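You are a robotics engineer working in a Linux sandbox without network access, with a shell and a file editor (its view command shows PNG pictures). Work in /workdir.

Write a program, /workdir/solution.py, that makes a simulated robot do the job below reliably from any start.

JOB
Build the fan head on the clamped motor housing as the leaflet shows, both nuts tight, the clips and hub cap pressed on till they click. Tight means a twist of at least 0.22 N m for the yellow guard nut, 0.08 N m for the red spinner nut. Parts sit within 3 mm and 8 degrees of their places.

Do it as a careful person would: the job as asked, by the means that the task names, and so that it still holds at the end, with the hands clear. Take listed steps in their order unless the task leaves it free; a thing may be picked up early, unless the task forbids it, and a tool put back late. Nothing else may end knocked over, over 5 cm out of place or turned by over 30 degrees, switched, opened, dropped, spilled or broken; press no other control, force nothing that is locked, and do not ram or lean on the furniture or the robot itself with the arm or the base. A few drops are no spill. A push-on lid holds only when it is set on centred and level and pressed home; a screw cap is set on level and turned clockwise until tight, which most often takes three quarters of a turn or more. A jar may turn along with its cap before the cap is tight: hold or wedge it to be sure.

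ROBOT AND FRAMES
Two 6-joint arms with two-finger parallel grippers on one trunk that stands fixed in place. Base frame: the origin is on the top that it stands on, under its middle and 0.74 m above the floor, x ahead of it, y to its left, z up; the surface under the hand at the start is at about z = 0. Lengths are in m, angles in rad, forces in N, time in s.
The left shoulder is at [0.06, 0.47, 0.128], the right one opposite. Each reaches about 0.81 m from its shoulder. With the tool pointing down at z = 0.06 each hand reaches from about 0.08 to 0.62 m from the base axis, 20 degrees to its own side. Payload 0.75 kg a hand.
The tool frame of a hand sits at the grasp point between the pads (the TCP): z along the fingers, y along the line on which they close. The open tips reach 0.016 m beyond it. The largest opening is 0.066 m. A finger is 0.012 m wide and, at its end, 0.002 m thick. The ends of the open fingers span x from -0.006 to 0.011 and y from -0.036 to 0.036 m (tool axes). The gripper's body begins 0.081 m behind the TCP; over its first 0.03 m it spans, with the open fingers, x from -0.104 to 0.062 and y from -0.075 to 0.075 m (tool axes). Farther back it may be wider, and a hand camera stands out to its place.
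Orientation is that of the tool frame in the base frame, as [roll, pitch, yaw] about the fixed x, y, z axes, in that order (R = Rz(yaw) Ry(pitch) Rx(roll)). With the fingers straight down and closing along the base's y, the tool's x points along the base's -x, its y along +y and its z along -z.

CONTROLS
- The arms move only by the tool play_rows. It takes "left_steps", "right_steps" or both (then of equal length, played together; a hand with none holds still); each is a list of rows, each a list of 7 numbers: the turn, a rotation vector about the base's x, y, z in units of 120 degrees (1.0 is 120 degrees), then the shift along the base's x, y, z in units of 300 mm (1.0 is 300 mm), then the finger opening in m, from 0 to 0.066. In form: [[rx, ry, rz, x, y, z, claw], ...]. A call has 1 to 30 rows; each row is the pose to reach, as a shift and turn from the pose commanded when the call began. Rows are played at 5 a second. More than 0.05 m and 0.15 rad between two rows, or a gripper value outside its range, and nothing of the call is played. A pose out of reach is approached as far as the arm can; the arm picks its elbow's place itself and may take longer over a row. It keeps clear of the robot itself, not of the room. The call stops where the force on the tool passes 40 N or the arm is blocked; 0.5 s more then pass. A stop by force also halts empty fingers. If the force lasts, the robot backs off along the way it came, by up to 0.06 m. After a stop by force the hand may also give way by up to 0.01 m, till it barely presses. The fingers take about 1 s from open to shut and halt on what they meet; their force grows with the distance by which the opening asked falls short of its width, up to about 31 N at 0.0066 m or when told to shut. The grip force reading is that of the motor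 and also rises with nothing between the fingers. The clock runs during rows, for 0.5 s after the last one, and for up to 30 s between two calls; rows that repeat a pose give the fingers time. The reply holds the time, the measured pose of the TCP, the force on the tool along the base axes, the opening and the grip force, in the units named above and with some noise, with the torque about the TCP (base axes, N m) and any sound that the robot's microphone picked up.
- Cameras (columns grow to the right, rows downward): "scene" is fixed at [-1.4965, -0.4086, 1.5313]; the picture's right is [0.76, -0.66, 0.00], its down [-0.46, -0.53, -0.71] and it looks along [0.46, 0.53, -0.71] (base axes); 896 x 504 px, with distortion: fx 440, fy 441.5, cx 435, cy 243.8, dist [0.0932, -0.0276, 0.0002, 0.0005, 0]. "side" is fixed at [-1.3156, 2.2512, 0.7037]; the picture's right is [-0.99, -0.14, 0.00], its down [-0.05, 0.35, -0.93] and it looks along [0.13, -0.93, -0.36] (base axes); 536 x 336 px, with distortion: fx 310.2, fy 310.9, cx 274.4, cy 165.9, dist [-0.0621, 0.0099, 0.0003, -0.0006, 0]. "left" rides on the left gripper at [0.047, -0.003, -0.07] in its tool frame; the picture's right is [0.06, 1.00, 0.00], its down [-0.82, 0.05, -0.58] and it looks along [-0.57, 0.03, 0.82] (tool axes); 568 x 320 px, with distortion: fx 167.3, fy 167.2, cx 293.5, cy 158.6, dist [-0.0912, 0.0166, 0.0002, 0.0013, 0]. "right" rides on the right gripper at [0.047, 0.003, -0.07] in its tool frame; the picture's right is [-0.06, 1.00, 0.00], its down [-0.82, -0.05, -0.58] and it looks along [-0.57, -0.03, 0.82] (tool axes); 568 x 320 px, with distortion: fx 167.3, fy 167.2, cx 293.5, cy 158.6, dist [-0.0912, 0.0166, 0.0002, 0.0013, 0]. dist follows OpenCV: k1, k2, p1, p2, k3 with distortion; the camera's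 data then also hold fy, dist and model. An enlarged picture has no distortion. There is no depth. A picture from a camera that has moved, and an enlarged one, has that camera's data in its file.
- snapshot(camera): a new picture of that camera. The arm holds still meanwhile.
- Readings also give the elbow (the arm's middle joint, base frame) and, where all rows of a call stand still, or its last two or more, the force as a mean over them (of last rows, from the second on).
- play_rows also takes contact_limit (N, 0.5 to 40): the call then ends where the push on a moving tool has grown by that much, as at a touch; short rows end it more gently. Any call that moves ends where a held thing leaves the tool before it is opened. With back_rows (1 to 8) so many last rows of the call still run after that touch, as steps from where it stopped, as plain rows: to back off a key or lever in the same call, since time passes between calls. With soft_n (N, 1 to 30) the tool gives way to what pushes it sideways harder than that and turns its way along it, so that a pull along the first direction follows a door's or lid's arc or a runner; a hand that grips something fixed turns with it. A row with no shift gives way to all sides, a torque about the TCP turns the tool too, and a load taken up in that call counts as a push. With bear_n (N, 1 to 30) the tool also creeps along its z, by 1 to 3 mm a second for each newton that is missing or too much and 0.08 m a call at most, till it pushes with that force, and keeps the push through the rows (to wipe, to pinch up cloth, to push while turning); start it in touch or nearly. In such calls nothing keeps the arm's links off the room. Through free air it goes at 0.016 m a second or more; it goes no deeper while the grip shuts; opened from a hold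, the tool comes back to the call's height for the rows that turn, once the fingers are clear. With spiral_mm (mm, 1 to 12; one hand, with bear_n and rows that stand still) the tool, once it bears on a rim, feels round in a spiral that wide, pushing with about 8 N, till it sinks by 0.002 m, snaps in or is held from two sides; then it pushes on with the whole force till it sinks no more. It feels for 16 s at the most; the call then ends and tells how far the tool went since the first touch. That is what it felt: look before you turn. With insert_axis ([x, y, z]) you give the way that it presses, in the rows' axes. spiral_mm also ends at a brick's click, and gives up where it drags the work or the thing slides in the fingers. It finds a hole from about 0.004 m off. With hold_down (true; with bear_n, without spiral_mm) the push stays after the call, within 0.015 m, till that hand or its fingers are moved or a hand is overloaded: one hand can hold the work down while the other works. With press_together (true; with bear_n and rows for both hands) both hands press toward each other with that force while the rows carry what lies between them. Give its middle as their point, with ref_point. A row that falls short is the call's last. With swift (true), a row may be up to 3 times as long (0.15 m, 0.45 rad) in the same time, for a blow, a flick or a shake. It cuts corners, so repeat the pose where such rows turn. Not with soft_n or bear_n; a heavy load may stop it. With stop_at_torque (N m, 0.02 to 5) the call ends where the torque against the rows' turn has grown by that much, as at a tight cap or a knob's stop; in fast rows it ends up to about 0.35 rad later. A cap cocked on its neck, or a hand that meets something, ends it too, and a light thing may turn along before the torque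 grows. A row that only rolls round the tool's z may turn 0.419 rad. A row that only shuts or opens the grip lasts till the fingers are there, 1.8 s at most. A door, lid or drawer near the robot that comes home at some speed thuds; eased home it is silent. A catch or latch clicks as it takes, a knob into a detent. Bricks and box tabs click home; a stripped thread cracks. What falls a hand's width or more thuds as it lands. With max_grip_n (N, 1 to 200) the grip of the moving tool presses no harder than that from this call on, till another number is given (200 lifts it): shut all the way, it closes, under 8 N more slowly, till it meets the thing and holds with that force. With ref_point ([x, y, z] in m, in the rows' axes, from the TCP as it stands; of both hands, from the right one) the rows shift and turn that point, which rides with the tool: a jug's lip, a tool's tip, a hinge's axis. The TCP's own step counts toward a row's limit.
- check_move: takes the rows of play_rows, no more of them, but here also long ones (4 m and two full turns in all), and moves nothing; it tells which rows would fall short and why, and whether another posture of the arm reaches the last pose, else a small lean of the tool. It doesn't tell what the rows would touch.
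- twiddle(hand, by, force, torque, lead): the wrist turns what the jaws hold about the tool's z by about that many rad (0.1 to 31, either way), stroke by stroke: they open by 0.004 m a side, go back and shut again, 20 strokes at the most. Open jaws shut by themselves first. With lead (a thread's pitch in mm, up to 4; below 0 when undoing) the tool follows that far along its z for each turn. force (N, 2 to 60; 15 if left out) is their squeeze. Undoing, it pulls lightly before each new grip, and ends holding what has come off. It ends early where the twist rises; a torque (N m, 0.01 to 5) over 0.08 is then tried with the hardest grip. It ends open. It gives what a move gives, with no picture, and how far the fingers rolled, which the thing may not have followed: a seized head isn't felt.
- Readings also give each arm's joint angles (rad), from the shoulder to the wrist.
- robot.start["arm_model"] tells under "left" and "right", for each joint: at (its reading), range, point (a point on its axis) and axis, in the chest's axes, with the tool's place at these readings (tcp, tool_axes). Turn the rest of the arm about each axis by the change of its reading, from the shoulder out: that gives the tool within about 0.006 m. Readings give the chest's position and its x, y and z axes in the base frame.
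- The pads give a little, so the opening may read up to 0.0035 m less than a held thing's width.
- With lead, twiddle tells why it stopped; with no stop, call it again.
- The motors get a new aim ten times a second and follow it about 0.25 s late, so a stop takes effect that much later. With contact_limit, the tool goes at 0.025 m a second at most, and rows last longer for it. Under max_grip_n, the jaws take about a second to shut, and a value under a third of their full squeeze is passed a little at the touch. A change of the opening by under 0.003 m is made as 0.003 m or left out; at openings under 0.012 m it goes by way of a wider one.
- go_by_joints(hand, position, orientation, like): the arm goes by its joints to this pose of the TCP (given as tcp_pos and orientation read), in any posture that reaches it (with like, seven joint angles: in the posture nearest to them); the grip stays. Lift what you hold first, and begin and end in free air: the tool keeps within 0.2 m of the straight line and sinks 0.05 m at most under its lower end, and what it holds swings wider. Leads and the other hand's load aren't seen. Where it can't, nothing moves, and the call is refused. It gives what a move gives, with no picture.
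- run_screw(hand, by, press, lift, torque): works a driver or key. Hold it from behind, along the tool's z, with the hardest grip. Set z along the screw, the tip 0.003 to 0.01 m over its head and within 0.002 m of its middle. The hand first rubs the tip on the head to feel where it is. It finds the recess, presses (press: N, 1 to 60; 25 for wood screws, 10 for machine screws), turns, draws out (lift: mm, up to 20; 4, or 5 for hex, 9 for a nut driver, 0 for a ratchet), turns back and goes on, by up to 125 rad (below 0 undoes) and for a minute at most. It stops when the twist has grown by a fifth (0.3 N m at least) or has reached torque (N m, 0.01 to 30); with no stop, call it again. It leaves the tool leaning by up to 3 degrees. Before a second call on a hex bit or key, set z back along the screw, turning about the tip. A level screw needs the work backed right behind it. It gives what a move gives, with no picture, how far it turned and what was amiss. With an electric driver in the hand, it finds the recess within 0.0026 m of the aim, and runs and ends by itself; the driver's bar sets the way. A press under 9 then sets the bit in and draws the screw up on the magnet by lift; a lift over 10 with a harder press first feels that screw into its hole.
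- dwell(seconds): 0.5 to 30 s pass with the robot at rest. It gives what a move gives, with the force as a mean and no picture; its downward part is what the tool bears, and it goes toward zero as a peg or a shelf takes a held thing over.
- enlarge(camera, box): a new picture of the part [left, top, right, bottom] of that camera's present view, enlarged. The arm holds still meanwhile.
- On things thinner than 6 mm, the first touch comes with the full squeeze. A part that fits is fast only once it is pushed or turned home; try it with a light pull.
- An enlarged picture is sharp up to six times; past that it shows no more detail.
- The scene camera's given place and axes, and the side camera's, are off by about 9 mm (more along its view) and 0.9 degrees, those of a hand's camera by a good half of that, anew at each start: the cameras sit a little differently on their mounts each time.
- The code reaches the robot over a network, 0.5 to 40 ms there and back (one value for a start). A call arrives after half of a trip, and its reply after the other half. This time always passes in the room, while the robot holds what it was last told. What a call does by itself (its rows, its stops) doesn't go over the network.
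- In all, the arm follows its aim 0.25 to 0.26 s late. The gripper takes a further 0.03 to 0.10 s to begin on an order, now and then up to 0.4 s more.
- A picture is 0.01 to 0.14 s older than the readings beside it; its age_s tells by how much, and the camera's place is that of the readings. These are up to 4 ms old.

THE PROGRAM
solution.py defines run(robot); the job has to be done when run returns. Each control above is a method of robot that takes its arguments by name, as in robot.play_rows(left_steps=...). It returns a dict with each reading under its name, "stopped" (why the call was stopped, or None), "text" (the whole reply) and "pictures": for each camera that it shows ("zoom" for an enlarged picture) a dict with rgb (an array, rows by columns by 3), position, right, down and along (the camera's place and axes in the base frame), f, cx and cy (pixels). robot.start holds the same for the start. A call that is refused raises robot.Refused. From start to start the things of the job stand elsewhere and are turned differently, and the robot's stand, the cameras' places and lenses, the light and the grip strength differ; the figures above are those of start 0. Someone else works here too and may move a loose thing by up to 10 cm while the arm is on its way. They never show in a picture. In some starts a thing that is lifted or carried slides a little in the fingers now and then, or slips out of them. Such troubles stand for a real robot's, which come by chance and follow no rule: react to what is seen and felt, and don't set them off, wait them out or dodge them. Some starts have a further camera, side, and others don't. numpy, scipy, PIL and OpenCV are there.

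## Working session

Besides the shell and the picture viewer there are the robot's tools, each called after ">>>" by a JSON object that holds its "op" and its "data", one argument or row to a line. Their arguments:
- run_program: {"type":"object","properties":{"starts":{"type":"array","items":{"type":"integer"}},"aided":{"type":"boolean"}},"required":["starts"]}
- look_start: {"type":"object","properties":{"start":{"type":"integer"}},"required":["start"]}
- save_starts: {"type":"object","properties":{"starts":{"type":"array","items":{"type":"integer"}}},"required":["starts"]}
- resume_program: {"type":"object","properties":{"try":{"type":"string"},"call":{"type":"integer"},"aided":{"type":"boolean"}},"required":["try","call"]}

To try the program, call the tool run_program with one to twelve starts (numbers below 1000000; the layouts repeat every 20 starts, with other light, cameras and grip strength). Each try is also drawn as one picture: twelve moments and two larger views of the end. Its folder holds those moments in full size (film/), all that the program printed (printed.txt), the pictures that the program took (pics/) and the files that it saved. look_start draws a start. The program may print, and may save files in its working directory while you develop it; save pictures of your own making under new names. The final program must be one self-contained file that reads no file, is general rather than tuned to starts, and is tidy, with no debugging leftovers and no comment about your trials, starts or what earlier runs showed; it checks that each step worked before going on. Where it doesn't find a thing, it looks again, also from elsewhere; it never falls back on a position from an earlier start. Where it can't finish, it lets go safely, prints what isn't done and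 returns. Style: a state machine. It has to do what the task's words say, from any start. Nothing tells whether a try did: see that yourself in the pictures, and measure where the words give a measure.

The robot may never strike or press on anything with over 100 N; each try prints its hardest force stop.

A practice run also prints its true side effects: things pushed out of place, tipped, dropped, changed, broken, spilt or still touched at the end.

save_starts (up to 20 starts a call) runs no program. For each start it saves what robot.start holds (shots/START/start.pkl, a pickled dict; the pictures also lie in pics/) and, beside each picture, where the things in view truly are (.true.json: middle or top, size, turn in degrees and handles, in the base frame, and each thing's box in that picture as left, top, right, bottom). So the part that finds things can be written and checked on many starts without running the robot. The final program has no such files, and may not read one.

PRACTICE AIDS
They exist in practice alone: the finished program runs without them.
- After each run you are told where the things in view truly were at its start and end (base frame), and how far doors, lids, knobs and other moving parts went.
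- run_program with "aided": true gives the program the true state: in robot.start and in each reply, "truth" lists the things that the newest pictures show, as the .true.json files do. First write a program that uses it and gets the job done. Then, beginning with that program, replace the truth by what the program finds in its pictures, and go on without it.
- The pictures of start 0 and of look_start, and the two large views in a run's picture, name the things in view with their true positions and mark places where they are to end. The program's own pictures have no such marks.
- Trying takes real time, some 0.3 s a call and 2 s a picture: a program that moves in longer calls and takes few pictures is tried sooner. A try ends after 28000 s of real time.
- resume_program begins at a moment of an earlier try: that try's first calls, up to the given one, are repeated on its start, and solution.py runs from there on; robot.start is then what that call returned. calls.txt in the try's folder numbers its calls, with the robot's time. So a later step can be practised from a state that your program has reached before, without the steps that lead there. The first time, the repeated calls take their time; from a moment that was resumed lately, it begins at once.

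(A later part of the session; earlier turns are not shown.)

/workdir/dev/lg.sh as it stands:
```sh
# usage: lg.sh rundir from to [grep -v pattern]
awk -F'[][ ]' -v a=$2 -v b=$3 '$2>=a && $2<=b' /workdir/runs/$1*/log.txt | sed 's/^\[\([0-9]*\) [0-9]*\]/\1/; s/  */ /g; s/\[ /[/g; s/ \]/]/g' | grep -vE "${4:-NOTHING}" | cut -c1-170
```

View /workdir/runs/040_start70/film.png

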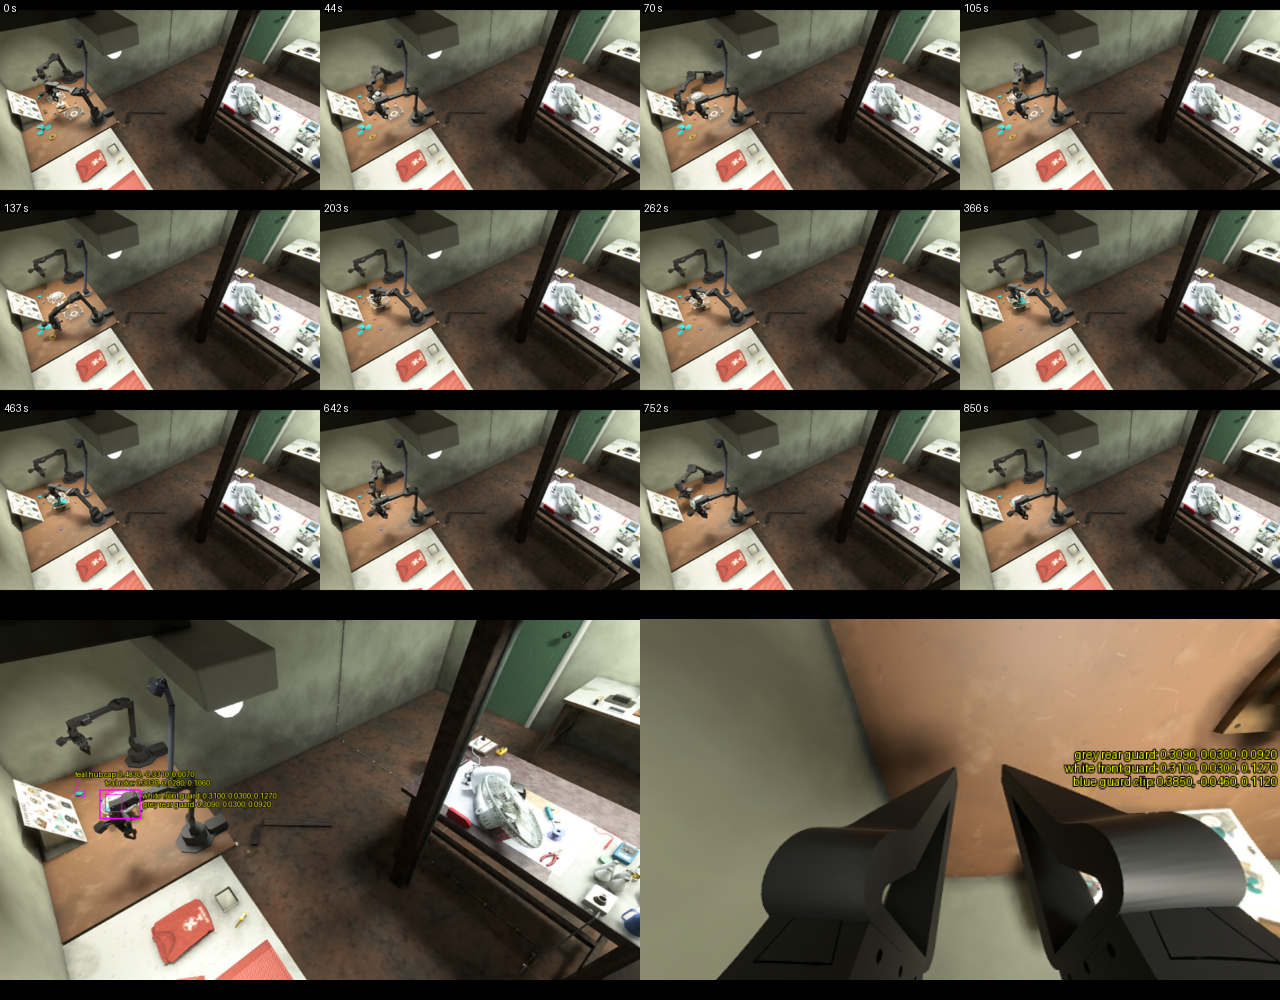

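```bash
cd /workdir; cat src/b_shapes.py
```

```text
# ---------------------------------------------------------------- shapes
# Each shape draws, in its own frame (origin under its middle, z up), the edges that an eye sees of it.
# An edge's kind names what its inner side has more of than its outer side; 'any' contrast will do for some.

class Outline:
    def __init__(self, eye):
        self.eye = eye
        self.pieces = []

    def add(self, points, along, outward, kind, seen=True):
        size = points.shape
        self.pieces.append((points, np.broadcast_to(along, size), np.broadcast_to(outward, size),
                            np.full(size[0], kind, object), np.broadcast_to(seen, size[0])))

    def ring(self, radius, z, kind, half=None, at=(0.0, 0.0), count=40, hole=False, where=None):
        """A level circle; `half` keeps only its 'near' or its 'far' side."""
        angles = (np.arange(count) + 0.5) * 2 * math.pi / count
        radial = np.c_[np.cos(angles), np.sin(angles), np.zeros(count)]
        points = radial * radius + [at[0], at[1], z]
        sight = self.eye - points
        facing = np.sum(sight * radial, 1) / np.linalg.norm(sight, axis=1)
        seen = {None: True, 'near': facing > 0.08, 'far': facing < -0.01}[half]
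        if where is not None:
            seen = seen & where(angles)
        self.add(points, np.cross(UP, radial), -radial if hole else radial, kind, seen)

    def line(self, first, second, outward, kind, count=8, seen=True):
        first, second = np.array(first, float), np.array(second, float)
        share = (np.arange(count)[:, None] + 0.5) / count
        self.add(first + share * (second - first), (second - first) / length(second - first), outward, kind, seen)

    def flanks(self, radius, low, high, kind, at=(0.0, 0.0), count=6):
        """The two side edges of an upright cylinder."""
        away = self.eye[:2] - at
        spread = math.acos(min(1.0, radius / max(length(away), 1e-6)))
        steep = length(away) - radius > 0.15 * abs(self.eye[2] - high)
        for side in (-1, 1):
            radial = heading(math.atan2(away[1], away[0]) + side * spread)
            foot = radial * radius + [at[0], at[1], 0]
            self.line(foot + UP * low, foot + UP * high, radial, kind, count, steep)

    def drum(self, radius, height, kind, bevel=0.0):
        """The silhouette of a standing cylinder with a bevelled top edge."""
        self.ring(radius, height - bevel, kind, 'far')
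        self.ring(radius, 0.0, kind, 'near')
        self.flanks(radius, 0.001, height - bevel - 0.001, kind)

    def arrays(self):
        return [np.concatenate(column) for column in zip(*self.pieces)]


def around(count, distance, angle, radius, low, high):
    """Upright cylinders, evenly spaced on a circle."""
    return [(*heading(angle + 2 * math.pi * i / count)[:2] * distance, radius, low, high) for i in range(count)]


def behind_cylinders(cylinders, eye, points, margin=0.0):
    """Which points lie behind one of the upright cylinders; all in the cylinders' frame."""
    hidden = np.zeros(len(points), bool)
    sight = eye - points
    rise = np.where(np.abs(sight[:, 2]) < 1e-6, 1e-6, sight[:, 2])
    for x, y, radius, low, high in cylinders:
        ends = (np.array([[low - margin], [high + margin]]) - points[:, 2]) / rise
        first, last = np.maximum(ends.min(0), 0), np.minimum(ends.max(0), 1)
        offset = points[:, :2] - [x, y]
        nearest = -np.sum(offset * sight[:, :2], 1) / (np.sum(sight[:, :2] ** 2, 1) + 1e-12)
        gap = offset + np.clip(nearest, first, last)[:, None] * sight[:, :2]
        hidden |= (first < last) & (np.linalg.norm(gap, axis=1) < radius + margin)
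    return hidden


def behind_block(faces, eye, points, margin=0.0):
    """Which points lie behind a convex block, whose faces are given as outward normal and distance."""
    faces = np.array(faces, float)
    pace = (points - eye) @ faces[:, :3].T + 1e-12
    meets = (faces[:, 3] + margin - faces[:, :3] @ eye) / pace
    return np.where(pace < 0, meets, 0).max(1) < np.where(pace > 0, meets, 1).min(1)


class Cue:
    """What gives a shape away from afar: a colour at some height, in rings (inner, outer, weight) round its middle."""

    def __init__(self, kind, height, *rings):
        self.kind, self.height, self.rings = kind, height, rings

    def stencil(self, x, y):
        radius = np.hypot(x, y)
        return [((inner <= radius) & (radius < outer), weight) for inner, outer, weight in self.rings]


class StripCue(Cue):
    """The same for a straight edge across x: the rings are strips, and the ends count, too."""

    def __init__(self, kind, half, *strips):
        super().__init__(kind, 0.0, *strips)
        self.half = half

    def stencil(self, x, y):
        areas = [((near <= x) & (x < far) & (np.abs(y) < self.half), weight) for near, far, weight in self.rings]
        return areas + [((0 <= x) & (x < 0.02) & (np.abs(y - side * (self.half + 0.025)) < 0.015), -0.3) for side in (-1, 1)]


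class Hold:
    """How a part is gripped: its width there, how low the finger tips may go, and how high they touch it."""

    def __init__(self, width, floor, depth, spare=0.012, out=0.0, sag=0.008):
        self.width, self.floor, self.depth = width, floor, depth
        self.out, self.sag = out, sag       # how far off its middle it is gripped, and how far it may then droop
        self.opening = min(width + spare, 0.066)


class Fit:
    """How a part goes on its base. `z`, `out` and `yaw` give its seat there, to within `play`. The other heights are
    above that seat: it is lowered from `clear`, meets its mate at `mouth`, and comes to `rest` before it is fastened."""

    def __init__(self, z, mouth, clear=0.0, rest=0.0, out=0.0, yaw=0.0, play=0.0007, thread=None, snaps=False):
        self.z, self.out, self.yaw, self.play = z, out, yaw, play
        self.mouth, self.clear, self.rest = mouth, max(mouth, clear), rest
        self.thread, self.snaps = thread, snaps


class Thread:
    """A nut's pitch, and the twists as the wrist reads them: that end its run, that will do, and that is aimed at."""

    def __init__(self, pitch, snug, enough, aim):
        self.pitch, self.snug, self.enough, self.aim = pitch, snug, enough, aim


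class Shape:
    period = None   # turn about z after which it looks the same; None if it is round
    solids = ()     # upright cylinders (x, y, radius, low, high) that hide its own edges
    bulk = ()       # upright cylinders that enclose it
    keyed = None    # turn about z after which it fits its seat again; None if it fits at any turn
    fit = None
    rough = 0.00015     # how far its true edges stray from the drawn ones

    def hide(self, eye, points, margin=0.0):
        """Which of the points, given in its frame, lie behind it."""
        return behind_cylinders(self.solids or self.bulk, eye, points, margin)

    def distance(self, points):
        """How far each of the points, given in its frame, is from it."""
        x, y, radius, low, high = np.array(self.bulk).T[:, :, None]
        aside = np.sqrt((points[:, 0] - x) ** 2 + (points[:, 1] - y) ** 2) - radius
        return box_distance(aside, np.maximum(points[:, 2] - high, low - points[:, 2])).min(0)


class Housing(Shape):
    name = 'motor housing'
    period = math.pi
    board_x, board_y, board_z = 0.0596, 0.0697, 0.0133
    radius, shoulder = 0.0356, 0.0688
    bore, neck, top = 0.0153, 0.0188, 0.0857
    size = 0.085
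    cue = Cue('pale', shoulder, (0, 0.034, 1), (0.048, 0.062, -1))
    solids = ([(0, 0, 0.034, 0.045, 0.071), (0, 0, 0.032, 0.015, 0.045), (0, 0, 0.0185, 0.073, 0.086), (0.040, 0, 0.018, 0.030, 0.058)]
              + [(x, y, 0.013, 0.015, 0.042) for x in (-0.01, 0.01) for y in (-0.044, 0.044)])
    bulk = [(0, 0, radius, 0, 0.072), (0, 0, neck, 0, top), (0.036, 0, 0.02, 0.028, 0.06)]
    clamp = (0.018, 0.057, 0.042)

    def distance(self, points):
        boxes = [box_distance(*(np.abs(points) - half).T) for half in ((self.board_x, self.board_y, self.board_z), self.clamp)]
        return np.min([*boxes, super().distance(points)], 0)

    def draw(self, out):
        x, y, z = self.board_x, self.board_y, self.board_z
        for side in (-1, 1):
            out.line((side * x, -y, z), (side * x, y, z), (side, 0, 0), 'bright', 20)
            out.line((-x, side * y, z), (x, side * y, z), (0, side, 0), 'bright', 20)
        out.ring(self.radius, self.shoulder, 'white', 'far', count=56, where=lambda a: np.cos(a) < 0.85)
        out.ring(self.radius, self.shoulder, 'white', 'near', count=40, where=lambda a: np.cos(a) < 0.85)
        out.ring(self.bore, self.top, 'white', hole=True, count=32)


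class RearGuard(Shape):
    name = 'grey rear guard'
    period = keyed = math.pi / 2
    plate, plate_z, hole = 0.041, 0.0036, 0.0206
    rim_in, rim_out, rim_z = 0.0922, 0.0966, 0.0307
    tab_end, tab_half, tab_z = 0.1159, 0.0089, 0.0302
    pin_ring, pin_radius, pin_top, top = 0.107, 0.003, 0.044, 0.044
    size = 0.118
    cue = Cue('pale', 0.02, (0, 0.016, -0.3), (0.026, 0.098, 1.6), (0.106, 0.125, -1.3))
    bulk = ([(0, 0, rim_out, 0, rim_z)] + around(4, pin_ring, math.pi / 4, 0.011, 0.026, tab_z)
            + around(4, pin_ring, math.pi / 4, pin_radius, tab_z, pin_top))
    hold = Hold(rim_out - rim_in, 0.0205, 0.009, out=(rim_in + rim_out) / 2, sag=0.12)
    fit = Fit(0.070, 0.0157, clear=0.0555)

    def hide(self, eye, points, margin=0.0):
        """The plate hides what lies under it, but for its hole."""
        share = (self.plate_z - points[:, 2:]) / (eye[2] - points[:, 2:] + 1e-12)
        crossing = points + share * (eye - points)
        return ((share[:, 0] > 0) & (np.hypot(crossing[:, 0], crossing[:, 1]) < self.plate + margin)
                & (np.abs(crossing[:, :2]).max(1) > self.hole - margin))

    def draw(self, out):
        def between_tabs(angles):
            return np.abs(wrap(angles - math.pi / 4, math.pi / 2)) > 0.14
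        out.ring(self.rim_out, self.rim_z, 'white', 'far', count=96, where=between_tabs)
        out.ring(self.rim_out, self.rim_z, 'white', 'near', count=64, where=between_tabs)
        out.ring(self.rim_in, self.rim_z, 'white', count=64, hole=True)
        for quarter in range(4):
            normal, side = heading(quarter * math.pi / 2), heading((quarter + 1) * math.pi / 2)
            middle = normal * self.hole + UP * self.plate_z
            out.line(middle - side * 0.018, middle + side * 0.018, -normal, 'white', 8)
            radial, across = heading((quarter + 0.5) * math.pi / 2), heading((quarter + 1.5) * math.pi / 2)
            root, end = radial * (self.rim_out + 0.003) + UP * self.tab_z, radial * self.tab_end + UP * self.tab_z
            out.line(end - across * 0.007, end + across * 0.007, radial, 'white', 4)
            for sign in (-1, 1):
                edge = sign * across * self.tab_half
                out.line(root + edge, end + edge - radial * 0.001, sign * across, 'white', 5)


class FrontGuard(Shape):
    name = 'white front guard'
    period = keyed = math.pi / 2
    rim_out, rim_z, rim_low = 0.0966, 0.0059, 0.0053
    eye_ring, eye_out, eye_in, eye_z = 0.107, 0.009, 0.0036, 0.0036
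    boss, boss_low, boss_edge, top = 0.0168, 0.040, 0.049, 0.051
    size = 0.117
    cue = Cue('pale', 0.02, (0, 0.025, 0.3), (0.026, 0.094, 1.0), (0.106, 0.125, -1.3))
    solids = ((0, 0, 0.085, 0.008, 0.022), (0, 0, 0.06, 0.022, 0.036), (0, 0, 0.0165, 0.042, 0.050))
    bulk = ([(0, 0, rim_out, 0, 0.012), (0, 0, 0.093, 0, 0.022), (0, 0, 0.084, 0, 0.030), (0, 0, 0.068, 0, 0.037),
             (0, 0, 0.045, 0, boss_low), (0, 0, boss, 0, top)] + around(4, eye_ring, math.pi / 4, eye_out, 0, eye_z))
    hold = Hold(2 * boss, 0.0425, 0.006)
    fit = Fit(0.031, 0.013, clear=0.031)

    def draw(self, out):
        def between_eyes(angles):
            return np.abs(wrap(angles - math.pi / 4, math.pi / 2)) > 0.1
        out.ring(self.rim_out, self.rim_z, 'white', 'far', count=80, where=between_eyes)
        out.ring(self.rim_out, self.rim_low, 'white', 'near', count=80, where=between_eyes)
        out.ring(self.boss, self.boss_edge, 'white', 'near', count=32)
        for quarter in range(4):
            angle = (quarter + 0.5) * math.pi / 2
            at = heading(angle)[:2] * self.eye_ring
            out.ring(self.eye_out, self.eye_z, 'white', at=at, count=16, where=lambda a: np.cos(a - angle) > -0.6)
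            out.ring(self.eye_in, self.eye_z, 'white', at=at, count=10, hole=True)


class Pin(Shape):
    """A pin of the rear guard in an eye of the front guard; its origin is on the eye, and its x points outward."""
    name = 'guard pin'
    period = 2 * math.pi
    size, top, tab_end, tab_half, tab_top, tab_low = 0.01, 0.0094, 0.009, 0.0091, -0.0048, -0.0078
    eye_in, eye_out, eye_low, rough = 0.0038, 0.009, -0.004, 0.00025
    solids = ((0, 0, 0.0026, 0.0003, top), (0, 0, 0.0084, -0.0035, -0.0005))
    fit = Fit(0.035, 0.0, out=RearGuard.pin_ring, play=0.0018)

    def draw(self, out):
        out.ring(self.eye_out, 0.0, 'any', count=36, where=lambda a: np.cos(a) > -0.6)
        out.ring(self.eye_out, self.eye_low, 'any', 'near', count=36, where=lambda a: np.cos(a) > -0.6)
        out.ring(self.eye_in, 0.0, 'white', count=14, hole=True)
        x, y = self.tab_end, self.tab_half
        z = self.tab_low if out.eye[0] > x else self.tab_top
        out.line((x, -0.007, z), (x, 0.007, z), (1, 0, 0), 'any', 10)
        for side in (-1, 1):
            z = self.tab_low if side * out.eye[1] > y else self.tab_top
            out.line((-0.002, side * y, z), (0.007, side * y, z), (0, side, 0), 'any', 6)


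class Motor(Shape):
    name = 'fan motor'
    period = keyed = math.pi
    radius, flat, body_top, bevel, foot, foot_inset = 0.014, 0.0111, 0.0371, 0.001, 0.0051, 0.0002
    collar, collar_top = 0.008, 0.0472
    shaft, top = 0.003, 0.077
    size = 0.014
    cue = Cue('brass', 0.044, (0, 0.008, 1), (0.013, 0.022, -1))
    solids = ((0, 0, 0.0072, 0.039, 0.0465), (0, 0, 0.0025, 0.047, 0.077))
    bulk = [(0, 0, radius, 0, top)]     # wide all the way up, lest the shaft pass between the points of a hull
    hold = Hold(2 * collar, 0.0395, 0.007)
    fit = Fit(0.0485, 0.0372, yaw=math.pi / 2)

    def draw(self, out):
        out.ring(self.collar, self.collar_top, 'any', count=28)
        out.ring(self.collar, self.body_top, 'brass', 'near', count=24)
        out.flanks(self.collar, self.body_top + 0.001, self.collar_top - 0.001, 'any', count=5)
        out.flanks(self.shaft, self.collar_top + 0.001, self.collar_top + 0.014, 'any', count=8)
        self.section(out, 0.0, self.body_top - self.bevel, 'any', None)
        self.section(out, 0.0, self.foot, 'dark', 'near', hole=True)
        self.section(out, self.foot_inset, 0.0, 'dark', 'near')

    def section(self, out, inset, z, kind, half, hole=False):
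        """The outline of the body: a circle with two flats."""
        out.ring(self.radius - inset, z, kind, half, count=48, hole=hole, where=lambda a: np.abs(np.sin(a)) < 0.74)
        for side in (-1, 1):
            y = side * (self.flat - inset)
            out.line((-0.0075, y, z), (0.0075, y, z), (0, -side if hole else side, 0), kind, 10,
                     half is None or side * (out.eye[1] - y) > 0.01)


class GuardNut(Shape):
    name = 'yellow guard nut'
    radius, bore, top, bevel, crown = 0.0263, 0.0195, 0.0121, 0.0007, 0.0255
    size, rough = radius, 0.0003
    cue = Cue('yellow', 0.008, (0, 0.012, -0.5), (0.018, 0.027, 1), (0.033, 0.042, -0.5))
    bulk = [(0, 0, radius, 0, top)]
    hold = Hold(2 * radius, 0.0045, 0.007, spare=0.014)
    fit = Fit(0.0738, 0.0119, clear=0.0517, rest=0.008, thread=Thread(0.0025, 0.15, 0.3, 0.42))

    def draw(self, out):
        out.drum(self.radius, self.top, 'yellow', self.bevel)
        out.ring(self.bore, self.top, 'yellow', 'near', hole=True, where=lambda a: self.sees_through(out.eye, a, 1))
        out.ring(self.bore, 0.0, 'yellow', 'far', hole=True, where=lambda a: self.sees_through(out.eye, a, 0))
        out.ring(self.bore, self.top, 'bright', 'far', hole=True)

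    def sees_through(self, eye, angles, level):
        points = np.c_[np.cos(angles) * self.bore, np.sin(angles) * self.bore, np.full(len(angles), level * self.top)]
        sight = eye - points
        other = points + sight * (1 - 2 * level) * self.top / sight[:, 2:]
        return np.linalg.norm(other[:, :2], axis=1) < self.bore - 0.001


class Rotor(Shape):
    name = 'teal rotor'
    period = 2 * math.pi / 3
    hub, bore, top, bevel = 0.0159, 0.00315, 0.01936, 0.00165
    blade = np.array([[17.5, 12.6, 10.1], [29.4, 24.0, 10.5], [42.8, 38.2, 10.0], [52.9, 42.1, 9.4], [64.1, 38.3, 8.1],
                      [73.6, 26.1, 6.7], [77.3, 8.7, 5.2], [73.3, -7.5, 3.6], [65.2, -17.0, 2.7], [54.6, -21.6, 2.3],
                      [39.5, -20.6, 1.9], [18.7, -12.4, 1.8]]) / 1000
    size = 0.079
    cue = Cue('teal', 0.008, (0, 0.016, 0.5), (0.035, 0.072, 1.0), (0.083, 0.1, -1.5))
    solids = ((0, 0, 0.0135, 0.001, 0.018),)
    bulk = [(0, 0, hub, 0, top)] + around(3, 0.05, 0.2, 0.032, 0, 0.0105)
    hold = Hold(2 * hub, 0.0120, 0.0065)
    fit = Fit(0.0472, 0.0298)

    def draw(self, out):
        out.ring(self.bore, self.top, 'bright', hole=True, count=24)
        out.ring(self.hub, self.top - self.bevel, 'bright', 'near', count=32)
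        for third in range(3):
            corners = self.blade @ turn(UP * third * self.period).T
            for first, second in zip(corners, corners[1:]):
                out.line(first, second, np.cross(UP, second - first) / length(second - first), 'teal', 3)


class SpinnerNut(Shape):
    name = 'red spinner nut'
    radius, top, bevel = 0.0121, 0.015, 0.0034
    size, rough = radius, 0.0004
    cue = Cue('red', 0.009, (0, 0.011, 1), (0.018, 0.027, -1))
    bulk = [(0, 0, radius, 0, top)]
    hold = Hold(2 * radius, 0.0035, 0.008)
    fit = Fit(0.0203, 0.0095, rest=0.007, thread=Thread(0.00125, 0.08, 0.13, 0.2))

    def draw(self, out):
        out.drum(self.radius, self.top, 'red', self.bevel)


class Clip(Shape):
    name = 'blue guard clip'
    radius, top, bevel, crown = 0.00745, 0.014, 0.0015, 0.006
    size = radius
    cue = Cue('blue', 0.008, (0, 0.007, 1), (0.014, 0.022, -1))
    bulk = [(0, 0, radius, 0, top)]
    hold = Hold(2 * radius, 0.004, 0.008)
    fit = Fit(0.0, 0.009, rest=0.007, play=0.0018, snaps=True)

    def draw(self, out):
        out.drum(self.radius, self.top, 'blue', self.bevel)
        out.ring(self.radius, self.top - self.bevel, 'any', count=24)
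        out.ring(self.crown, self.top, 'any', count=20)


class HubCap(Shape):
    name = 'teal hub cap'
    radius, top, bevel = 0.0214, 0.0144, 0.0015
    badge_in, badge_out, badge_z = 0.0109, 0.0140, 0.0144
    size = radius
    cue = Cue('teal', 0.009, (0, 0.02, 1), (0.028, 0.04, -2))
    bulk = [(0, 0, radius, 0, top)]
    hold = Hold(2 * radius, 0.004, 0.008)
    fit = Fit(0.0402, 0.0108, rest=0.0018, snaps=True)

    def draw(self, out):
        out.drum(self.radius, self.top, 'teal', self.bevel)
        out.ring(self.badge_in, self.badge_z, 'teal', count=24)
        out.ring(self.badge_out, self.badge_z, 'teal', count=24, hole=True)


class Leaflet(Shape):
    """The card leans back along its x; its origin is the middle of its foot."""
    name = 'leaflet'
    period = 0.6
    half, top, slant, prop = 0.21, 0.265, 0.45, 0.193
    size, rough = 0.25, 0.001
    cue = StripCue('pale', half, (0.002, 0.07, 1), (-0.04, -0.002, -1))

    def draw(self, out):
        crest = np.array([self.top * math.tan(self.slant), 0, self.top])
        left = np.array([0, self.half, 0])
        out.line(-left, left, -crest, 'white', 40)
        out.line(crest - left, crest + left, crest, 'white', 16)
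        for side in (-1, 1):
            out.line(side * left, side * left + crest * 0.25, side * left, 'white', 10)
            out.line(side * left + crest * 0.25, side * left + crest, side * left, 'white', 10)

    def hide(self, eye, points, margin=0.0):
        faces = [(-math.cos(self.slant), 0, math.sin(self.slant), 0), (1, 0, 0, self.prop),
                 (0, 1, 0, self.half), (0, -1, 0, self.half), (0, 0, 1, self.top)]
        return behind_block(faces, eye, points, margin)

    def distance(self, points):
        x, y, z = points.T
        before = z * math.sin(self.slant) - x * math.cos(self.slant)
        return box_distance(np.maximum(before, x - self.prop), np.abs(y) - self.half, z - self.top)


class Stand(Shape):
    """The robot's own mast and the feet of its arms."""
    size = top = 0.6
    bulk = [(0, 0, 0.016, 0, top), (0, 0, 0.036, 0, 0.1), (0, 0, 0.053, 0, 0.045), (0.06, 0.47, 0.07, 0, 0.15), (0.06, -0.47, 0.07, 0, 0.15)]


class Fingers(Shape):
    """The two finger ends, in the tool's frame."""
    name = 'fingers'
    period = math.pi
    tip, near, far, gap, thickness = 0.016, 0.0087, -0.0010, -0.00016, 0.002
    middle = (near + far) / 2
    back_x, back_y, outer_x, outer_y = -0.362, 0.101, 0.198, 0.442     # slopes of the edges away from the tip

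    def __init__(self, opening):
        self.opening = opening

    def draw(self, out):
        for side in (-1, 1):
            inner = side * (self.opening / 2 + self.gap)
            near, far = np.array([self.near, inner, self.tip]), np.array([self.far, inner, self.tip])
            corner = near + [0, side * self.thickness, 0]
            back = np.array([self.back_x, side * self.back_y, -1])
            outer = np.array([self.outer_x, side * self.outer_y, -1])
            out.line(near - [0.001, 0, 0], far + [0.001, 0, 0], UP, 'dark', 8)
            out.line(far + back * 0.002, far + back * 0.030, (-1, 0, 0), 'dark', 14)
            out.line(corner + outer * 0.001, corner + outer * 0.022, (0, side, 0), 'dark', 14)

    def hide(self, eye, points, margin=0.0006):
        hidden = np.zeros(len(points), bool)
        half = self.opening / 2
        for side in (-1, 1):
            finger = np.array([(0, 0, 1, 0), (-1, 0, -self.back_x, -self.far), (1, 0, self.outer_x, self.near),
                               (0, -side, -self.back_y, -half), (0, side, self.outer_y, half + self.thickness)])
            finger[:, 3] += finger[:, 2] * self.tip
            carriage = [(1, 0, 0, 0.021), (0, 0, 1, -0.034), (0, -side, 0, -half - 0.012)]
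            hidden |= behind_block(finger, eye, points, margin) | behind_block(carriage, eye, points, margin)
        return hidden

    def hull(self):
        """Points all over the fingers, the gripper's body and the wrist."""
        points = []
        for rise in (0, 0.004, 0.008, 0.013, 0.019, 0.026, 0.034, 0.044, 0.056, 0.07, 0.085):
            for x in np.linspace(self.far + self.back_x * rise, self.near + self.outer_x * rise, 3):
                for y in (0, min(self.thickness + self.outer_y * rise, 0.075 - self.opening / 2)):
                    points += [(x, side * (self.opening / 2 + y), self.tip - rise) for side in (-1, 1)]
        points += [(x, y, z) for x in np.linspace(-0.104, 0.062, 10) for y in np.linspace(-0.075, 0.075, 9)
                   for z in (-0.081, -0.125) if z > -0.1 or x in (-0.104, 0.062) or abs(y) == 0.075]
        points += [(x, y, -0.062) for x in (0.035, 0.066) for y in (-0.022, 0.022)]
        points += [(x, y, -0.21) for x in (-0.045, 0.045) for y in (-0.045, 0.045)]
        return np.array(points)
```

```bash
cd /workdir; cat src/a_base.py src/e_arm.py
```

```text
import functools
import itertools
import math
import operator

import cv2
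import numpy as np

UP = np.array([0.0, 0.0, 1.0])
JOINTS = [0, 1, 3, 4, 5, 6]
EDGE_NOISE = 0.8    # px
RATING = operator.itemgetter(0)


# ---------------------------------------------------------------- poses

def turn(vector):
    return cv2.Rodrigues(np.asarray(vector, float))[0]


def turn_vector(matrix):
    return cv2.Rodrigues(np.ascontiguousarray(matrix))[0].ravel()


def pose(position=(0, 0, 0), rotation=None):
    result = np.eye(4)
    result[:3, 3] = position
    if rotation is not None:
        result[:3, :3] = rotation
    return result


def level_pose(x, y, z, yaw=0.0):
    return pose((x, y, z), turn(UP * yaw))


def inverse(frame):
    back = frame[:3, :3].T
    return pose(-back @ frame[:3, 3], back)


def apply(frame, points):
    return np.asarray(points, float) @ frame[:3, :3].T + frame[:3, 3]


def nudged(frame, step):
    """The frame after a step (shift, turn) given in its own axes."""
    return frame @ pose(step[:3], turn(step[3:]))


def step_between(first, second):
    relative = inverse(first) @ second
    return np.r_[relative[:3, 3], turn_vector(relative[:3, :3])]


def cross_matrix(v):
    return np.array([[0, -v[2], v[1]], [v[2], 0, -v[0]], [-v[1], v[0], 0]])


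def carry_step(frame):
    """Matrix that restates a small step, given in a frame's own axes, in its parent's axes."""
    result = np.zeros((6, 6))
    result[:3, :3] = result[3:, 3:] = frame[:3, :3]
    result[:3, 3:] = cross_matrix(frame[:3, 3]) @ frame[:3, :3]
    return result


def yaw_of(frame):
    return math.atan2(frame[1, 0], frame[0, 0])


def wrap(angle, period=2 * math.pi):
    return (angle + period / 2) % period - period / 2


def heading(angle):
    return np.array([math.cos(angle), math.sin(angle), 0.0])


def length(vector):
    return float(np.linalg.norm(vector))


def box_distance(*beyond):
    """Distance from a box, given by how far points lie beyond its faces along each axis."""
    return np.sqrt(sum(np.maximum(axis, 0) ** 2 for axis in beyond)) + np.minimum(functools.reduce(np.maximum, beyond), 0)


def pointing_down(yaw):
    """Tool axes with the fingers straight down and the camera looking towards `yaw`."""
    return turn(UP * yaw) @ np.diag([-1.0, 1.0, -1.0])


def camera_pose(picture):
    axes = np.array([picture['right'], picture['down'], picture['along']]).T
    return pose(picture['position'], turn(turn_vector(axes)))


def tool_reading(reply, side):
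    roll, pitch, yaw = reply[side + '_orientation']
    axes = turn([0, 0, yaw]) @ turn([0, pitch, 0]) @ turn([roll, 0, 0])
    return pose(reply[side + '_tcp_pos'], axes)


class Chain:
    """Kinematics of one arm."""

    def __init__(self, start, side):
        model = start['arm_model'][side]
        chest = np.array(start['chest position'])
        self.at = np.array(model['at'])[JOINTS]
        self.limits = np.array(model['range'])[JOINTS]
        self.points = np.array(model['point'])[JOINTS] + chest
        axes = np.array(model['axis'])[JOINTS]
        self.axes = axes / np.linalg.norm(axes, axis=1)[:, None]
        self.tool = pose(np.array(model['tcp']) + chest, turn(turn_vector(np.array(model['tool_axes']).T)))
        self.shoulder = self.points[1]

    def forward(self, angles):
        """Tool pose, its Jacobian (base axes, about the TCP) and the joints' places."""
        rotation, shift = np.eye(3), np.zeros(3)
        axes, points = np.empty((6, 3)), np.empty((6, 3))
        for i in range(6):
            axes[i] = rotation @ self.axes[i]
            points[i] = rotation @ self.points[i] + shift
            rotation = rotation @ turn(self.axes[i] * (angles[i] - self.at[i]))
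            shift = points[i] - rotation @ self.points[i]
        tool = pose(shift, rotation) @ self.tool
        arms = tool[:3, 3] - points
        sweeps = axes[:, [1, 2, 0]] * arms[:, [2, 0, 1]] - axes[:, [2, 0, 1]] * arms[:, [1, 2, 0]]
        return tool, np.vstack([sweeps.T, axes.T]), points

    def solve(self, tool, angles):
        """Joint angles near `angles` that give the tool pose, or None."""
        angles = np.array(angles, float)
        for _ in range(40):
            now, jacobian, _ = self.forward(angles)
            miss = np.r_[tool[:3, 3] - now[:3, 3], turn_vector(tool[:3, :3] @ now[:3, :3].T)]
            if np.abs(miss).max() < 2e-5:
                return angles
            step = np.linalg.solve(jacobian.T @ jacobian + 1e-6 * np.eye(6), jacobian.T @ miss)
            angles += step * min(1.0, 0.4 / np.abs(step).max())
        return None


class View:
    """One picture of a hand camera, with the motor angles at which it was taken."""

    def __init__(self, picture, calibration=None, angles=None, opening=None):
        self.rgb = np.asarray(picture['rgb'], np.float32)
        self.height, self.width = self.rgb.shape[:2]
        self.focal = np.array([picture['f'], picture.get('fy', picture['f'])])
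        self.centre = np.array([picture['cx'], picture['cy']])
        self.dist = picture.get('dist')
        self.calibration, self.angles, self.opening = calibration, angles, opening
        self.maps = {}

    @property
    def camera(self):
        return self.calibration.tool(self.angles) @ self.calibration.mount

    def project(self, points):
        """Pixels of points given in the camera's axes."""
        flat = points[..., :2] / np.maximum(points[..., 2:], 1e-3)
        if self.dist is not None:
            k1, k2, p1, p2, _ = self.dist
            a, b = flat[..., 0], flat[..., 1]
            r2 = a * a + b * b
            gain = 1 + k1 * r2 + k2 * r2 * r2
            flat = np.stack([a * gain + 2 * p1 * a * b + p2 * (r2 + 2 * a * a),
                             b * gain + p1 * (r2 + 2 * b * b) + 2 * p2 * a * b], -1)
        return flat * self.focal + self.centre

    def rays(self, pixels):
        """Directions, in the camera's axes, of the given pixels."""
        pixels = np.asarray(pixels, float)
        flat = (pixels - self.centre) / self.focal
        ones = np.ones(flat.shape[:-1] + (1,))
        for _ in range(0 if self.dist is None else 12):
            flat = flat + (pixels - self.project(np.concatenate([flat, ones], -1))) / self.focal
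        return np.concatenate([flat, ones], -1)

    def inside(self, pixels, margin=0.0):
        u, v = pixels[..., 0], pixels[..., 1]
        return (u >= margin) & (v >= margin) & (u <= self.width - 1 - margin) & (v <= self.height - 1 - margin)

    def sample(self, pixels, image=None):
        pixels = np.clip(pixels, -1e4, 1e4).astype(np.float32)
        return cv2.remap(self.rgb if image is None else image, pixels[..., 0], pixels[..., 1],
                         cv2.INTER_LINEAR, borderMode=cv2.BORDER_REPLICATE)

    def smoothed(self, kind, blur=1.0):
        if kind not in self.maps:
            self.maps[kind] = colour_map(cv2.GaussianBlur(self.rgb, (0, 0), 0.7), kind).astype(np.float32)
        return cv2.GaussianBlur(self.maps[kind], (0, 0), 0.6 * blur)

# ---------------------------------------------------------------- moving an arm

class Trouble(Exception):
    """A step did not go as it should."""


def tool_pose(position, facing, lean=0.0):
    """The fingers point down, or lean out by `lean` the way that the camera is facing."""
    return pose(position, pointing_down(facing) @ turn([0, -lean, 0]))


def raised(frame, height):
    return pose(UP * height) @ frame


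class Arm:
    """One arm: moves the true tool to true poses in spite of soft, sticking joints."""
    OPEN = 0.066
    UPPER, FORE, HAND, CROOK = 0.306, 0.300, 0.200, 0.197     # links, and the upper arm's bend (rad)
    REACH = 0.596           # shoulder to wrist
    BEHIND = 0.025          # how far the upper arm may swing out beyond its foot
    STIFFNESS = np.array([43.0, 265.0, 227.0, 10.0, 37.0, 10.0]) * 0.8      # N m per rad
    AIM_NOISE = np.diag([0.0007] * 3 + [0.002] * 3) ** 2

    def __init__(self, robot, side, world):
        self.robot, self.side = robot, side
        self.calibration = world.admit(Calibration(robot.start, side))
        self.chain = self.calibration.chain
        self.lens = View(robot.start['pictures'][side], self.calibration)
        self.lens.rgb, self.heard = None, ''
        self.note(robot.start)
        self.opening, self.held = self.OPEN, None
        # Two sags and six frictions, learnt on the way together with the error of the commanded pose.
        self.give = np.array([0.052, 0.017, 0.0018, 0.032, 0.009, 0.003, 0.0038, 0.0022])
        self.doubt = np.diag(np.r_[[0.003] * 3, [0.006] * 3, 0.12 * self.give[:2], 0.25 * self.give[2:]]) ** 2
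        self.commanded = self.chain.forward(self.command(self.angles))[0]

    def note(self, reply):
        rough = np.array(reply[self.side + '_joint angles'])[JOINTS]
        exact = self.chain.solve(tool_reading(reply, self.side), rough)
        self.angles = rough if exact is None or np.abs(exact - rough).max() > 0.01 else exact
        self.width = reply[self.side + '_grip_width']
        self.wrench = np.r_[reply[self.side + '_contact_force'], reply[self.side + '_wrist_torque']]
        self.heard += str(reply.get('heard') or '')
        self.lens.angles, self.lens.opening = self.angles, self.width

    @property
    def tool(self):
        return self.calibration.tool(self.angles)

    # ------------------------------------------------------------ postures

    def polar(self, tool):
        """A tool pose as distance, bearing and height from the shoulder, roll and tilt."""
        x, y = tool[:2, 3] - self.chain.shoulder[:2]
        bearing = math.atan2(y, x)
        axes = turn(-UP * bearing) @ tool[:3, :3]
        tilt = np.cross(-UP, axes[:, 2])
        tilt *= math.asin(min(1.0, length(tilt))) / max(length(tilt), 1e-9)
        roll = yaw_of(turn(-tilt) @ axes @ pointing_down(0).T)
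        return np.array([math.hypot(x, y), bearing, tool[2, 3], roll, tilt[0], tilt[1]])

    def from_polar(self, values):
        distance, bearing, height, roll = values[:4]
        position = self.chain.shoulder * [1, 1, 0] + heading(bearing) * distance + UP * height
        return pose(position, turn(UP * bearing) @ turn([values[4], values[5], 0]) @ pointing_down(roll))

    def stretch(self, tool):
        """How far the wrist is from the shoulder, and how far the upper arm swings out sideways behind it."""
        wrist = tool[:3, 3] - self.HAND * tool[:3, 2] - self.chain.shoulder
        reach = length(wrist)
        cosine = (self.UPPER ** 2 + reach ** 2 - self.FORE ** 2) / (2 * self.UPPER * reach)
        rise = math.asin(wrist[2] / reach) + math.acos(min(1.0, cosine)) + self.CROOK
        return reach, self.UPPER * math.cos(rise) * wrist[1] / length(wrist[:2]) * np.sign(self.chain.shoulder[1])

    def strain(self, tool):
        """How awkward a pose is; infinite if the arm cannot take it."""
        reach, behind = self.stretch(tool)
        if not 0.19 < reach < self.REACH or behind > self.BEHIND + 0.02:
            return math.inf
        roll = abs(self.polar(tool)[3])
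        if roll > 2.75:
            return math.inf
        return (max(0, reach - 0.56) / 0.03) ** 2 + (max(0, 0.3 - reach) / 0.1) ** 2 + (max(0, behind) / 0.03) ** 2 + 0.08 * roll ** 2

    def eased(self, tool):
        """The pose, leant as little as brings it within reach and keeps the upper arm in."""
        values = self.polar(tool)
        for _ in range(70):
            reach, behind = self.stretch(tool)
            if reach < self.REACH and behind < self.BEHIND:
                break
            values[5] += -0.01 if reach > 0.5 else 0.01
            tool = self.from_polar(values)
        return tool

    def sweep(self, first, second, stride=0.035):
        """Poses from `first` (left out) to `second`, swept round the shoulder."""
        start, change = self.polar(first), self.polar(second) - self.polar(first)
        way = max(length(change[:3] * [1, start[0], 1]), 0.25 * (abs(change[1] + change[3]) + length(change[4:])))
        count = max(1, math.ceil(way / stride))
        return [self.from_polar(start + change * i / count) for i in range(1, count + 1)]

    def crossings(self, first, last):
        """Ways from one pose to another: the plain sweep, then with the hand drawn in for the swing."""
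        ends = [self.polar(first), self.polar(last)]
        nearer = min(ends[0][0], ends[1][0])
        for radius in (None, nearer, max(nearer - 0.08, 0.22)):
            corners = [first, *(self.from_polar(np.r_[radius, end[1:]]) for end in ends if radius), last]
            yield [self.eased(tool) for tool in [first] + [tool for leg in zip(corners, corners[1:]) for tool in self.sweep(*leg)]]

    # ------------------------------------------------------------ commands

    def slack(self, angles):
        """What `give` is multiplied by to tell each joint's sag and friction in this posture."""
        points = self.chain.forward(angles)[2][:, :2]
        lever = length(points[4] - points[1])
        sag, friction = np.zeros((2, 6, 8))
        sag[1, 0], sag[2, 1] = lever, length(points[4] - points[2])
        friction[:, 2:] = np.diag([1, lever + 0.156, 1, 1, 1, 1])
        return sag, friction

    def command(self, angles, ways=np.zeros(6)):
        """The command that leaves the joints at `angles` when they come there in the given directions."""
        sag, friction = self.slack(angles)
        return angles - sag @ self.give + ways * (friction @ self.give)

    def play(self, commands, opening, **options):
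        """Plays commanded joint angles as rows; tells whether the robot played them to the end."""
        poses, last = [], self.commanded
        for command in commands:
            tool = self.chain.forward(command)[0]
            shift, spin = tool[:3, 3] - last[:3, 3], turn_vector(tool[:3, :3] @ last[:3, :3].T)
            parts = max(1, math.ceil(max(length(shift) / 0.048, length(spin) / 0.145)))
            poses += [pose(last[:3, 3] + shift * i / parts, turn(spin * i / parts) @ last[:3, :3]) for i in range(1, parts + 1)]
            last = tool
        while poses:
            count = min(len(poses), 20 if 30 < len(poses) < 40 else 30)
            batch, poses, origin = poses[:count], poses[count:], self.commanded
            rows = [[*(turn_vector(tool[:3, :3] @ origin[:3, :3].T) / (2 * math.pi / 3)),
                     *((tool[:3, 3] - origin[:3, 3]) / 0.3), opening] for tool in batch]
            reply = self.robot.play_rows(**{self.side + '_steps': np.array(rows).tolist()}, **options)
            self.note(reply)
            self.commanded, self.opening = batch[-1], opening
            if reply['stopped'] or any('out of reach' in key for key in reply):
                self.lose_command()
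                return False
        return True

    def lose_command(self):
        """The robot has changed its aim by itself, so that the arm stays where it is."""
        self.commanded = self.chain.forward(self.command(self.angles))[0]
        self.doubt[:6, :6] += np.diag([0.005] * 3 + [0.02] * 3) ** 2

    def track(self, path, opening=None, free=True):
        """Takes the joints through `path`, each led by its friction, and leaves them at ease."""
        path = np.array([self.angles, *path])
        ways = np.clip(np.diff(path, axis=0) * (len(path) - 1) / 0.0008, -1, 1)
        commands = [self.command(angles, way) for angles, way in zip(path[:-1], [ways[0], *ways])]
        commands += [self.command(path[-1] + left * (path[-2] - path[-1]), ways[-1]) for left in (0.4, 0.1, 0, 0)]
        done = self.play(commands + [self.command(path[-1])], self.opening if opening is None else opening)
        if done and free:
            self.learn(path, ways[-1])
        return done

    def learn(self, path, ways):
        """Refines sag, friction and the commanded pose from how far the joints ended off their aim."""
        tool, jacobian, _ = self.chain.forward(path[-1])
        sag, friction = self.slack(path[-1])
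        back = np.linalg.inv(jacobian)
        slopes = np.hstack([back[:, :3], back[:, 3:] @ tool[:3, :3], sag - ways[:, None] * friction])
        stuck = (np.abs(ways) < 1) | (np.abs(path[-1] - path[max(0, len(path) - 4)]) < 0.003)
        noise = back @ self.AIM_NOISE @ back.T + np.diag(0.0004 + stuck * 2 * (friction @ self.give)) ** 2
        travel = min(np.abs(path[-1] - path[0]).max(), 1.0)
        self.doubt[:6, :6] += np.diag([0.0001 + 0.0005 * travel] * 3 + [0.0002 + 0.0015 * travel] * 3) ** 2
        misses = self.angles - path[-1]
        weights = np.linalg.inv(slopes @ self.doubt @ slopes.T + noise)
        gain = self.doubt @ slopes.T @ weights / max(1.0, misses @ weights @ misses / 40)
        step = gain @ misses
        self.doubt -= gain @ slopes @ self.doubt
        self.commanded = pose(self.commanded[:3, 3] + step[:3], self.commanded[:3, :3] @ turn(step[3:6]))
        self.give = np.maximum(self.give + step[6:], 0.0005)

    def follow(self, tools, **options):
        path = [self.angles]
        for tool in tools:
            path.append(self.calibration.angles_for(tool, path[-1]))
            if path[-1] is None:
                raise Trouble(f'the {self.side} arm cannot reach a place on its way')
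        return self.track(path[1:], **options)

    def glide(self, tool, stride=0.01, **options):
        return self.follow(self.sweep(self.tool, tool, stride), **options)

    def trim(self, goal, point, within=0.0003):
        """With the wrist alone, brings a point that rides with the tool right above its place at `goal`."""
        for _ in range(5):
            tool = self.tool
            miss = np.r_[(apply(goal, point) - apply(tool, point))[:2], turn_vector(goal[:3, :3] @ tool[:3, :3].T)[2]]
            if length(miss * [1, 1, 0.1]) < within:
                break
            jacobian = self.chain.forward(self.angles + self.calibration.value[:6])[1][:, 3:]
            slopes = np.vstack([(jacobian[:3] - cross_matrix(tool[:3, :3] @ point) @ jacobian[3:])[:2], jacobian[5]])
            self.track([self.angles + np.r_[0, 0, 0, np.clip(np.linalg.solve(slopes, miss), -0.03, 0.03)]])

    def feel_down(self, goal, careful=0.0):
        """Lowers the tool to `goal` or till it sinks no more, in shorter steps while it is more than `careful` above it."""
        gap = self.tool[2, 3] - goal[2, 3]
        while gap > 0.001:
            self.glide(raised(goal, max(gap - (0.0055 if gap > careful else 0.009), -0.003)), 0.004, free=False)
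            before, gap = gap, self.tool[2, 3] - goal[2, 3]
            if gap > before - 0.001:
                break

    def push(self, force):
        """Bears down with about this force, the elbow holding back by its friction; 0 leaves the arm at ease."""
        bend = self.chain.forward(self.angles)[1][2] * -force / self.STIFFNESS
        return self.play([self.command(self.angles + bend, np.sign(bend) * [0, 0, -1, 0, 0, 0])] * 2, self.opening)

    def press(self, forces, floor):
        """Bears down harder and harder till something clicks or the tool is down at `floor`; tells whether it clicked."""
        for force in forces:
            if 'snap' in self.heard or self.tool[2, 3] < floor or not self.push(force):
                break
        self.push(0)
        return 'snap' in self.heard

    def roll(self, angle, drop=0.0, **options):
        """Turns the last joint to `angle` while the shoulder lets the hand sink by `drop`."""
        change = np.array([0, -drop / self.chain.forward(self.angles)[1][2, 1], 0, 0, 0, angle - self.angles[5]])
        count = max(1, math.ceil(abs(change[5]) / 0.14))
        ways = np.sign(change) * [0, 0.7, 0, 0, 0, 1]
        return self.play([self.command(self.angles + change * i / count, ways) for i in range(1, count + 1)], self.opening, **options)

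    def wind(self, angle):
        """Winds the last joint's command on by a small angle; tells the twist that resists."""
        self.play([self.chain.solve(self.commanded, self.angles) + np.eye(6)[5] * angle] * 2, self.opening)
        return self.wrench[5]

    def set_fingers(self, opening):
        reply = self.robot.play_rows(**{self.side + '_steps': [[0.0] * 6 + [opening]] * 3})
        self.opening = opening
        self.note(reply)

    # ------------------------------------------------------------ pictures

    def picture(self, box=None):
        if box is None:
            reply = self.robot.snapshot(camera=self.side)
        else:
            reply = self.robot.enlarge(camera=self.side, box=[float(edge) for edge in box])
        picture = reply['pictures'][self.side if box is None else 'zoom']
        self.heard += str(reply.get('heard') or '')
        exact = self.chain.solve(camera_pose(picture) @ inverse(self.calibration.drawn_mount), self.angles)
        return View(picture, self.calibration, self.angles if exact is None else exact, self.width)

    def close_up(self, pixels, zoom=6.0):
        """A picture, enlarged by `zoom` at most, that takes in the given pixels."""
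        size = np.array([self.lens.width, self.lens.height], float)
        low, high = np.clip(pixels.min(0), 0, size), np.clip(pixels.max(0), 0, size)
        span = size * np.clip((1.08 * (high - low) / size).max(), 1 / np.clip(zoom, 1, 6), 1)
        corner = np.clip((low + high - span) / 2, 0, size - span)
        return self.picture(np.r_[corner, corner + span])
```

```bash
cd /workdir; sh dev/lg.sh 040_start71 224 246 'spot|STATE'; sh dev/lg.sh 040_start75 232 276 'spot|STATE'
```

```text
224 look teal rotor 0.86 n 95/135 moved [-0.2 0.7 0.2 0.9 -4.5 0.6]
224 HOME teal rotor [0.6 -0.6 0.2] [-0.9 3.3]
224 MOVE red spinner nut left effort 12.0 from [539.4 -1.8 0.] to [140. -160.] lean -0.62 
226 look red spinner nut 0.94 n 48/51 moved [0.1 0.4 -0.5 0.9 0.2 -0.1]
227 glide miss [0.5 0.1 -1.3] [-0.3 1.1 1.2] F [0.9 0.3 -1.9] w 35.7
228 look red spinner nut 0.92 n 47/51 moved [-0.3 0.3 -0.8 0.9 0.2 -0.1]
229 glide miss [0.5 0.6 2.] [-2.3 -2.3 3.1] F [-13.8 10.1 -2.5] w 35.7
230 glide miss [1.4 -0.4 3.8] [-4.5 -5.1 1.4] F [8.3 -6.2 0.6] w 35.7
230 TROUBLE grasp the fingers did not get down to the red spinner nut
231 push 0 F [7.9 -6.4 -0.3] at [540. 1.2 25.5] w 35.7
232 fingers 35.7
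233 glide miss [-0.1 -0.1 -1.4] [2.1 -2.5 1.7] F [16.4 -13.6 1.1] w 35.7
239 MOVE red spinner nut left effort 12.6 from [539.6 -1.4 0.] to [140. 40.] lean 0.62 
242 look red spinner nut 1.00 n 38/38 moved [0.3 -0.5 0.1 -0. -0. -0.3]
243 glide miss [-0.6 1.9 -3.8] [-3.6 -5. -5.7] F [-8.5 6.5 -2.2] w 35.7
244 look red spinner nut 1.00 n 33/33 moved [0.4 0.2 0.1 -0.3 0.3 0.1]
245 glide miss [0.1 1.2 -0.6] [-0.5 -3.3 -3.8] F [-3.1 2.6 -1.4] w 35.7
246 fingers 23.6
232 regard red spinner nut 0.85 0.88 n 35/48 moved [0. -0.2 -0.2 0.9 -0.9 -15.4]
232 held [-0.3 -0.1 18.9] [-0.8 -0.6 -1000.]
233 glide h 6.2 miss [1.5 -0.5 1.2] [0.9 -3.7 -0.] F [0.5 3.9 0.1] w 23.9
234 glide h 0.8 miss [0.1 -1.3 0.2] [2.4 1.4 -0.5] F [-0.6 -4.8 -2.5] w 23.9
235 glide h 0.8 miss [0.2 0.8 4.8] [-4.4 -7.5 -2.6] F [0.4 0.4 5.3] w 23.9
236 fingers 31.9
237 glide miss [0.7 0. -2.1] [3.4 1.3 2.4] F [-0.5 -1.9 -1.9] w 31.9
238 look red spinner nut 0.90 n 43/48 moved [0.5 0. 0.2 0.1 0.2 0.4]
238 MOVE red spinner nut left effort 1.5 from [100.2 -78.9 0.] to seat lean 0.00 
241 look red spinner nut 1.00 n 50/50 moved [0.2 -0.2 0.4 -0.1 0.7 0.4]
242 glide miss [-0.7 -0.3 -0.6] [1.4 -1.2 -3.3] F [-0.4 8.7 -2.3] w 36.0
243 look red spinner nut 1.00 n 50/50 moved [-0.4 -0.4 0.4 -0.2 0.7 -0.1]
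244 glide miss [0.1 -0.5 1.9] [0.9 -1. -2.5] F [-0.6 6.6 -1.] w 36.0
245 glide miss [-0.2 2.7 -3.3] [-3.2 7.1 5.9] F [-0.8 8.3 -4.4] w 36.0
245 TROUBLE grasp the fingers did not get down to the red spinner nut
246 push 0 F [1.4 -13.6 0.6] at [100. -76.2 15.9] w 36.0
247 fingers 36.0
248 glide miss [0.3 -1.2 -1.5] [-0.5 0.8 -1.6] F [-0.1 -6.6 0.4] w 36.0
253 MOVE red spinner nut left effort 1.7 from [100. -78.5 0.] to seat lean 0.00 
256 look red spinner nut 1.00 n 50/50 moved [0.4 -0.9 0.3 -0.2 0.4 0.5]
257 glide miss [0.3 0.7 -0.2] [4.5 1.1 -3.2] F [-0.9 11.5 -3.2] w 36.0
258 look red spinner nut 0.96 n 47/49 moved [-0.1 -1.3 0.8 -0.5 1.1 0.3]
259 glide miss [0.5 -1.4 2.4] [0.4 3.5 4.6] F [-0.3 12.3 -2.2] w 36.0
260 glide miss [0.6 0.7 -3.7] [0.5 -0.7 -1.7] F [1.4 -18.2 2.] w 35.9
260 TROUBLE grasp the fingers did not get down to the red spinner nut
261 push 0 F [-0.4 3. -2.5] at [101.6 -77.1 15.8] w 36.0
262 fingers 36.0
263 glide miss [0.3 -0.6 2.2] [-1.4 -0.5 0.3] F [-1. 11.8 -2.3] w 36.0
268 MOVE red spinner nut left effort 2.2 from [100.2 -78.4 0.] to seat lean 0.00 
271 look red spinner nut 1.00 n 50/50 moved [-0.1 -0.7 0. -0. 0.1 0.1]
272 glide miss [-0.2 0.6 -1.1] [-0.8 -0.9 -0.9] F [-1.7 12.2 -3.9] w 36.0
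273 look red spinner nut 0.98 n 48/49 moved [-0.3 0. -0. 0.1 -0. -0.]
274 glide miss [1.8 0.4 -0.6] [-0.8 -1. -1.] F [0. -1.8 -1.4] w 36.0
275 glide miss [1.2 0.2 0.2] [2.2 -2.9 1.] F [-0.4 5.9 -3.1] w 36.0
276 fingers 23.9
```

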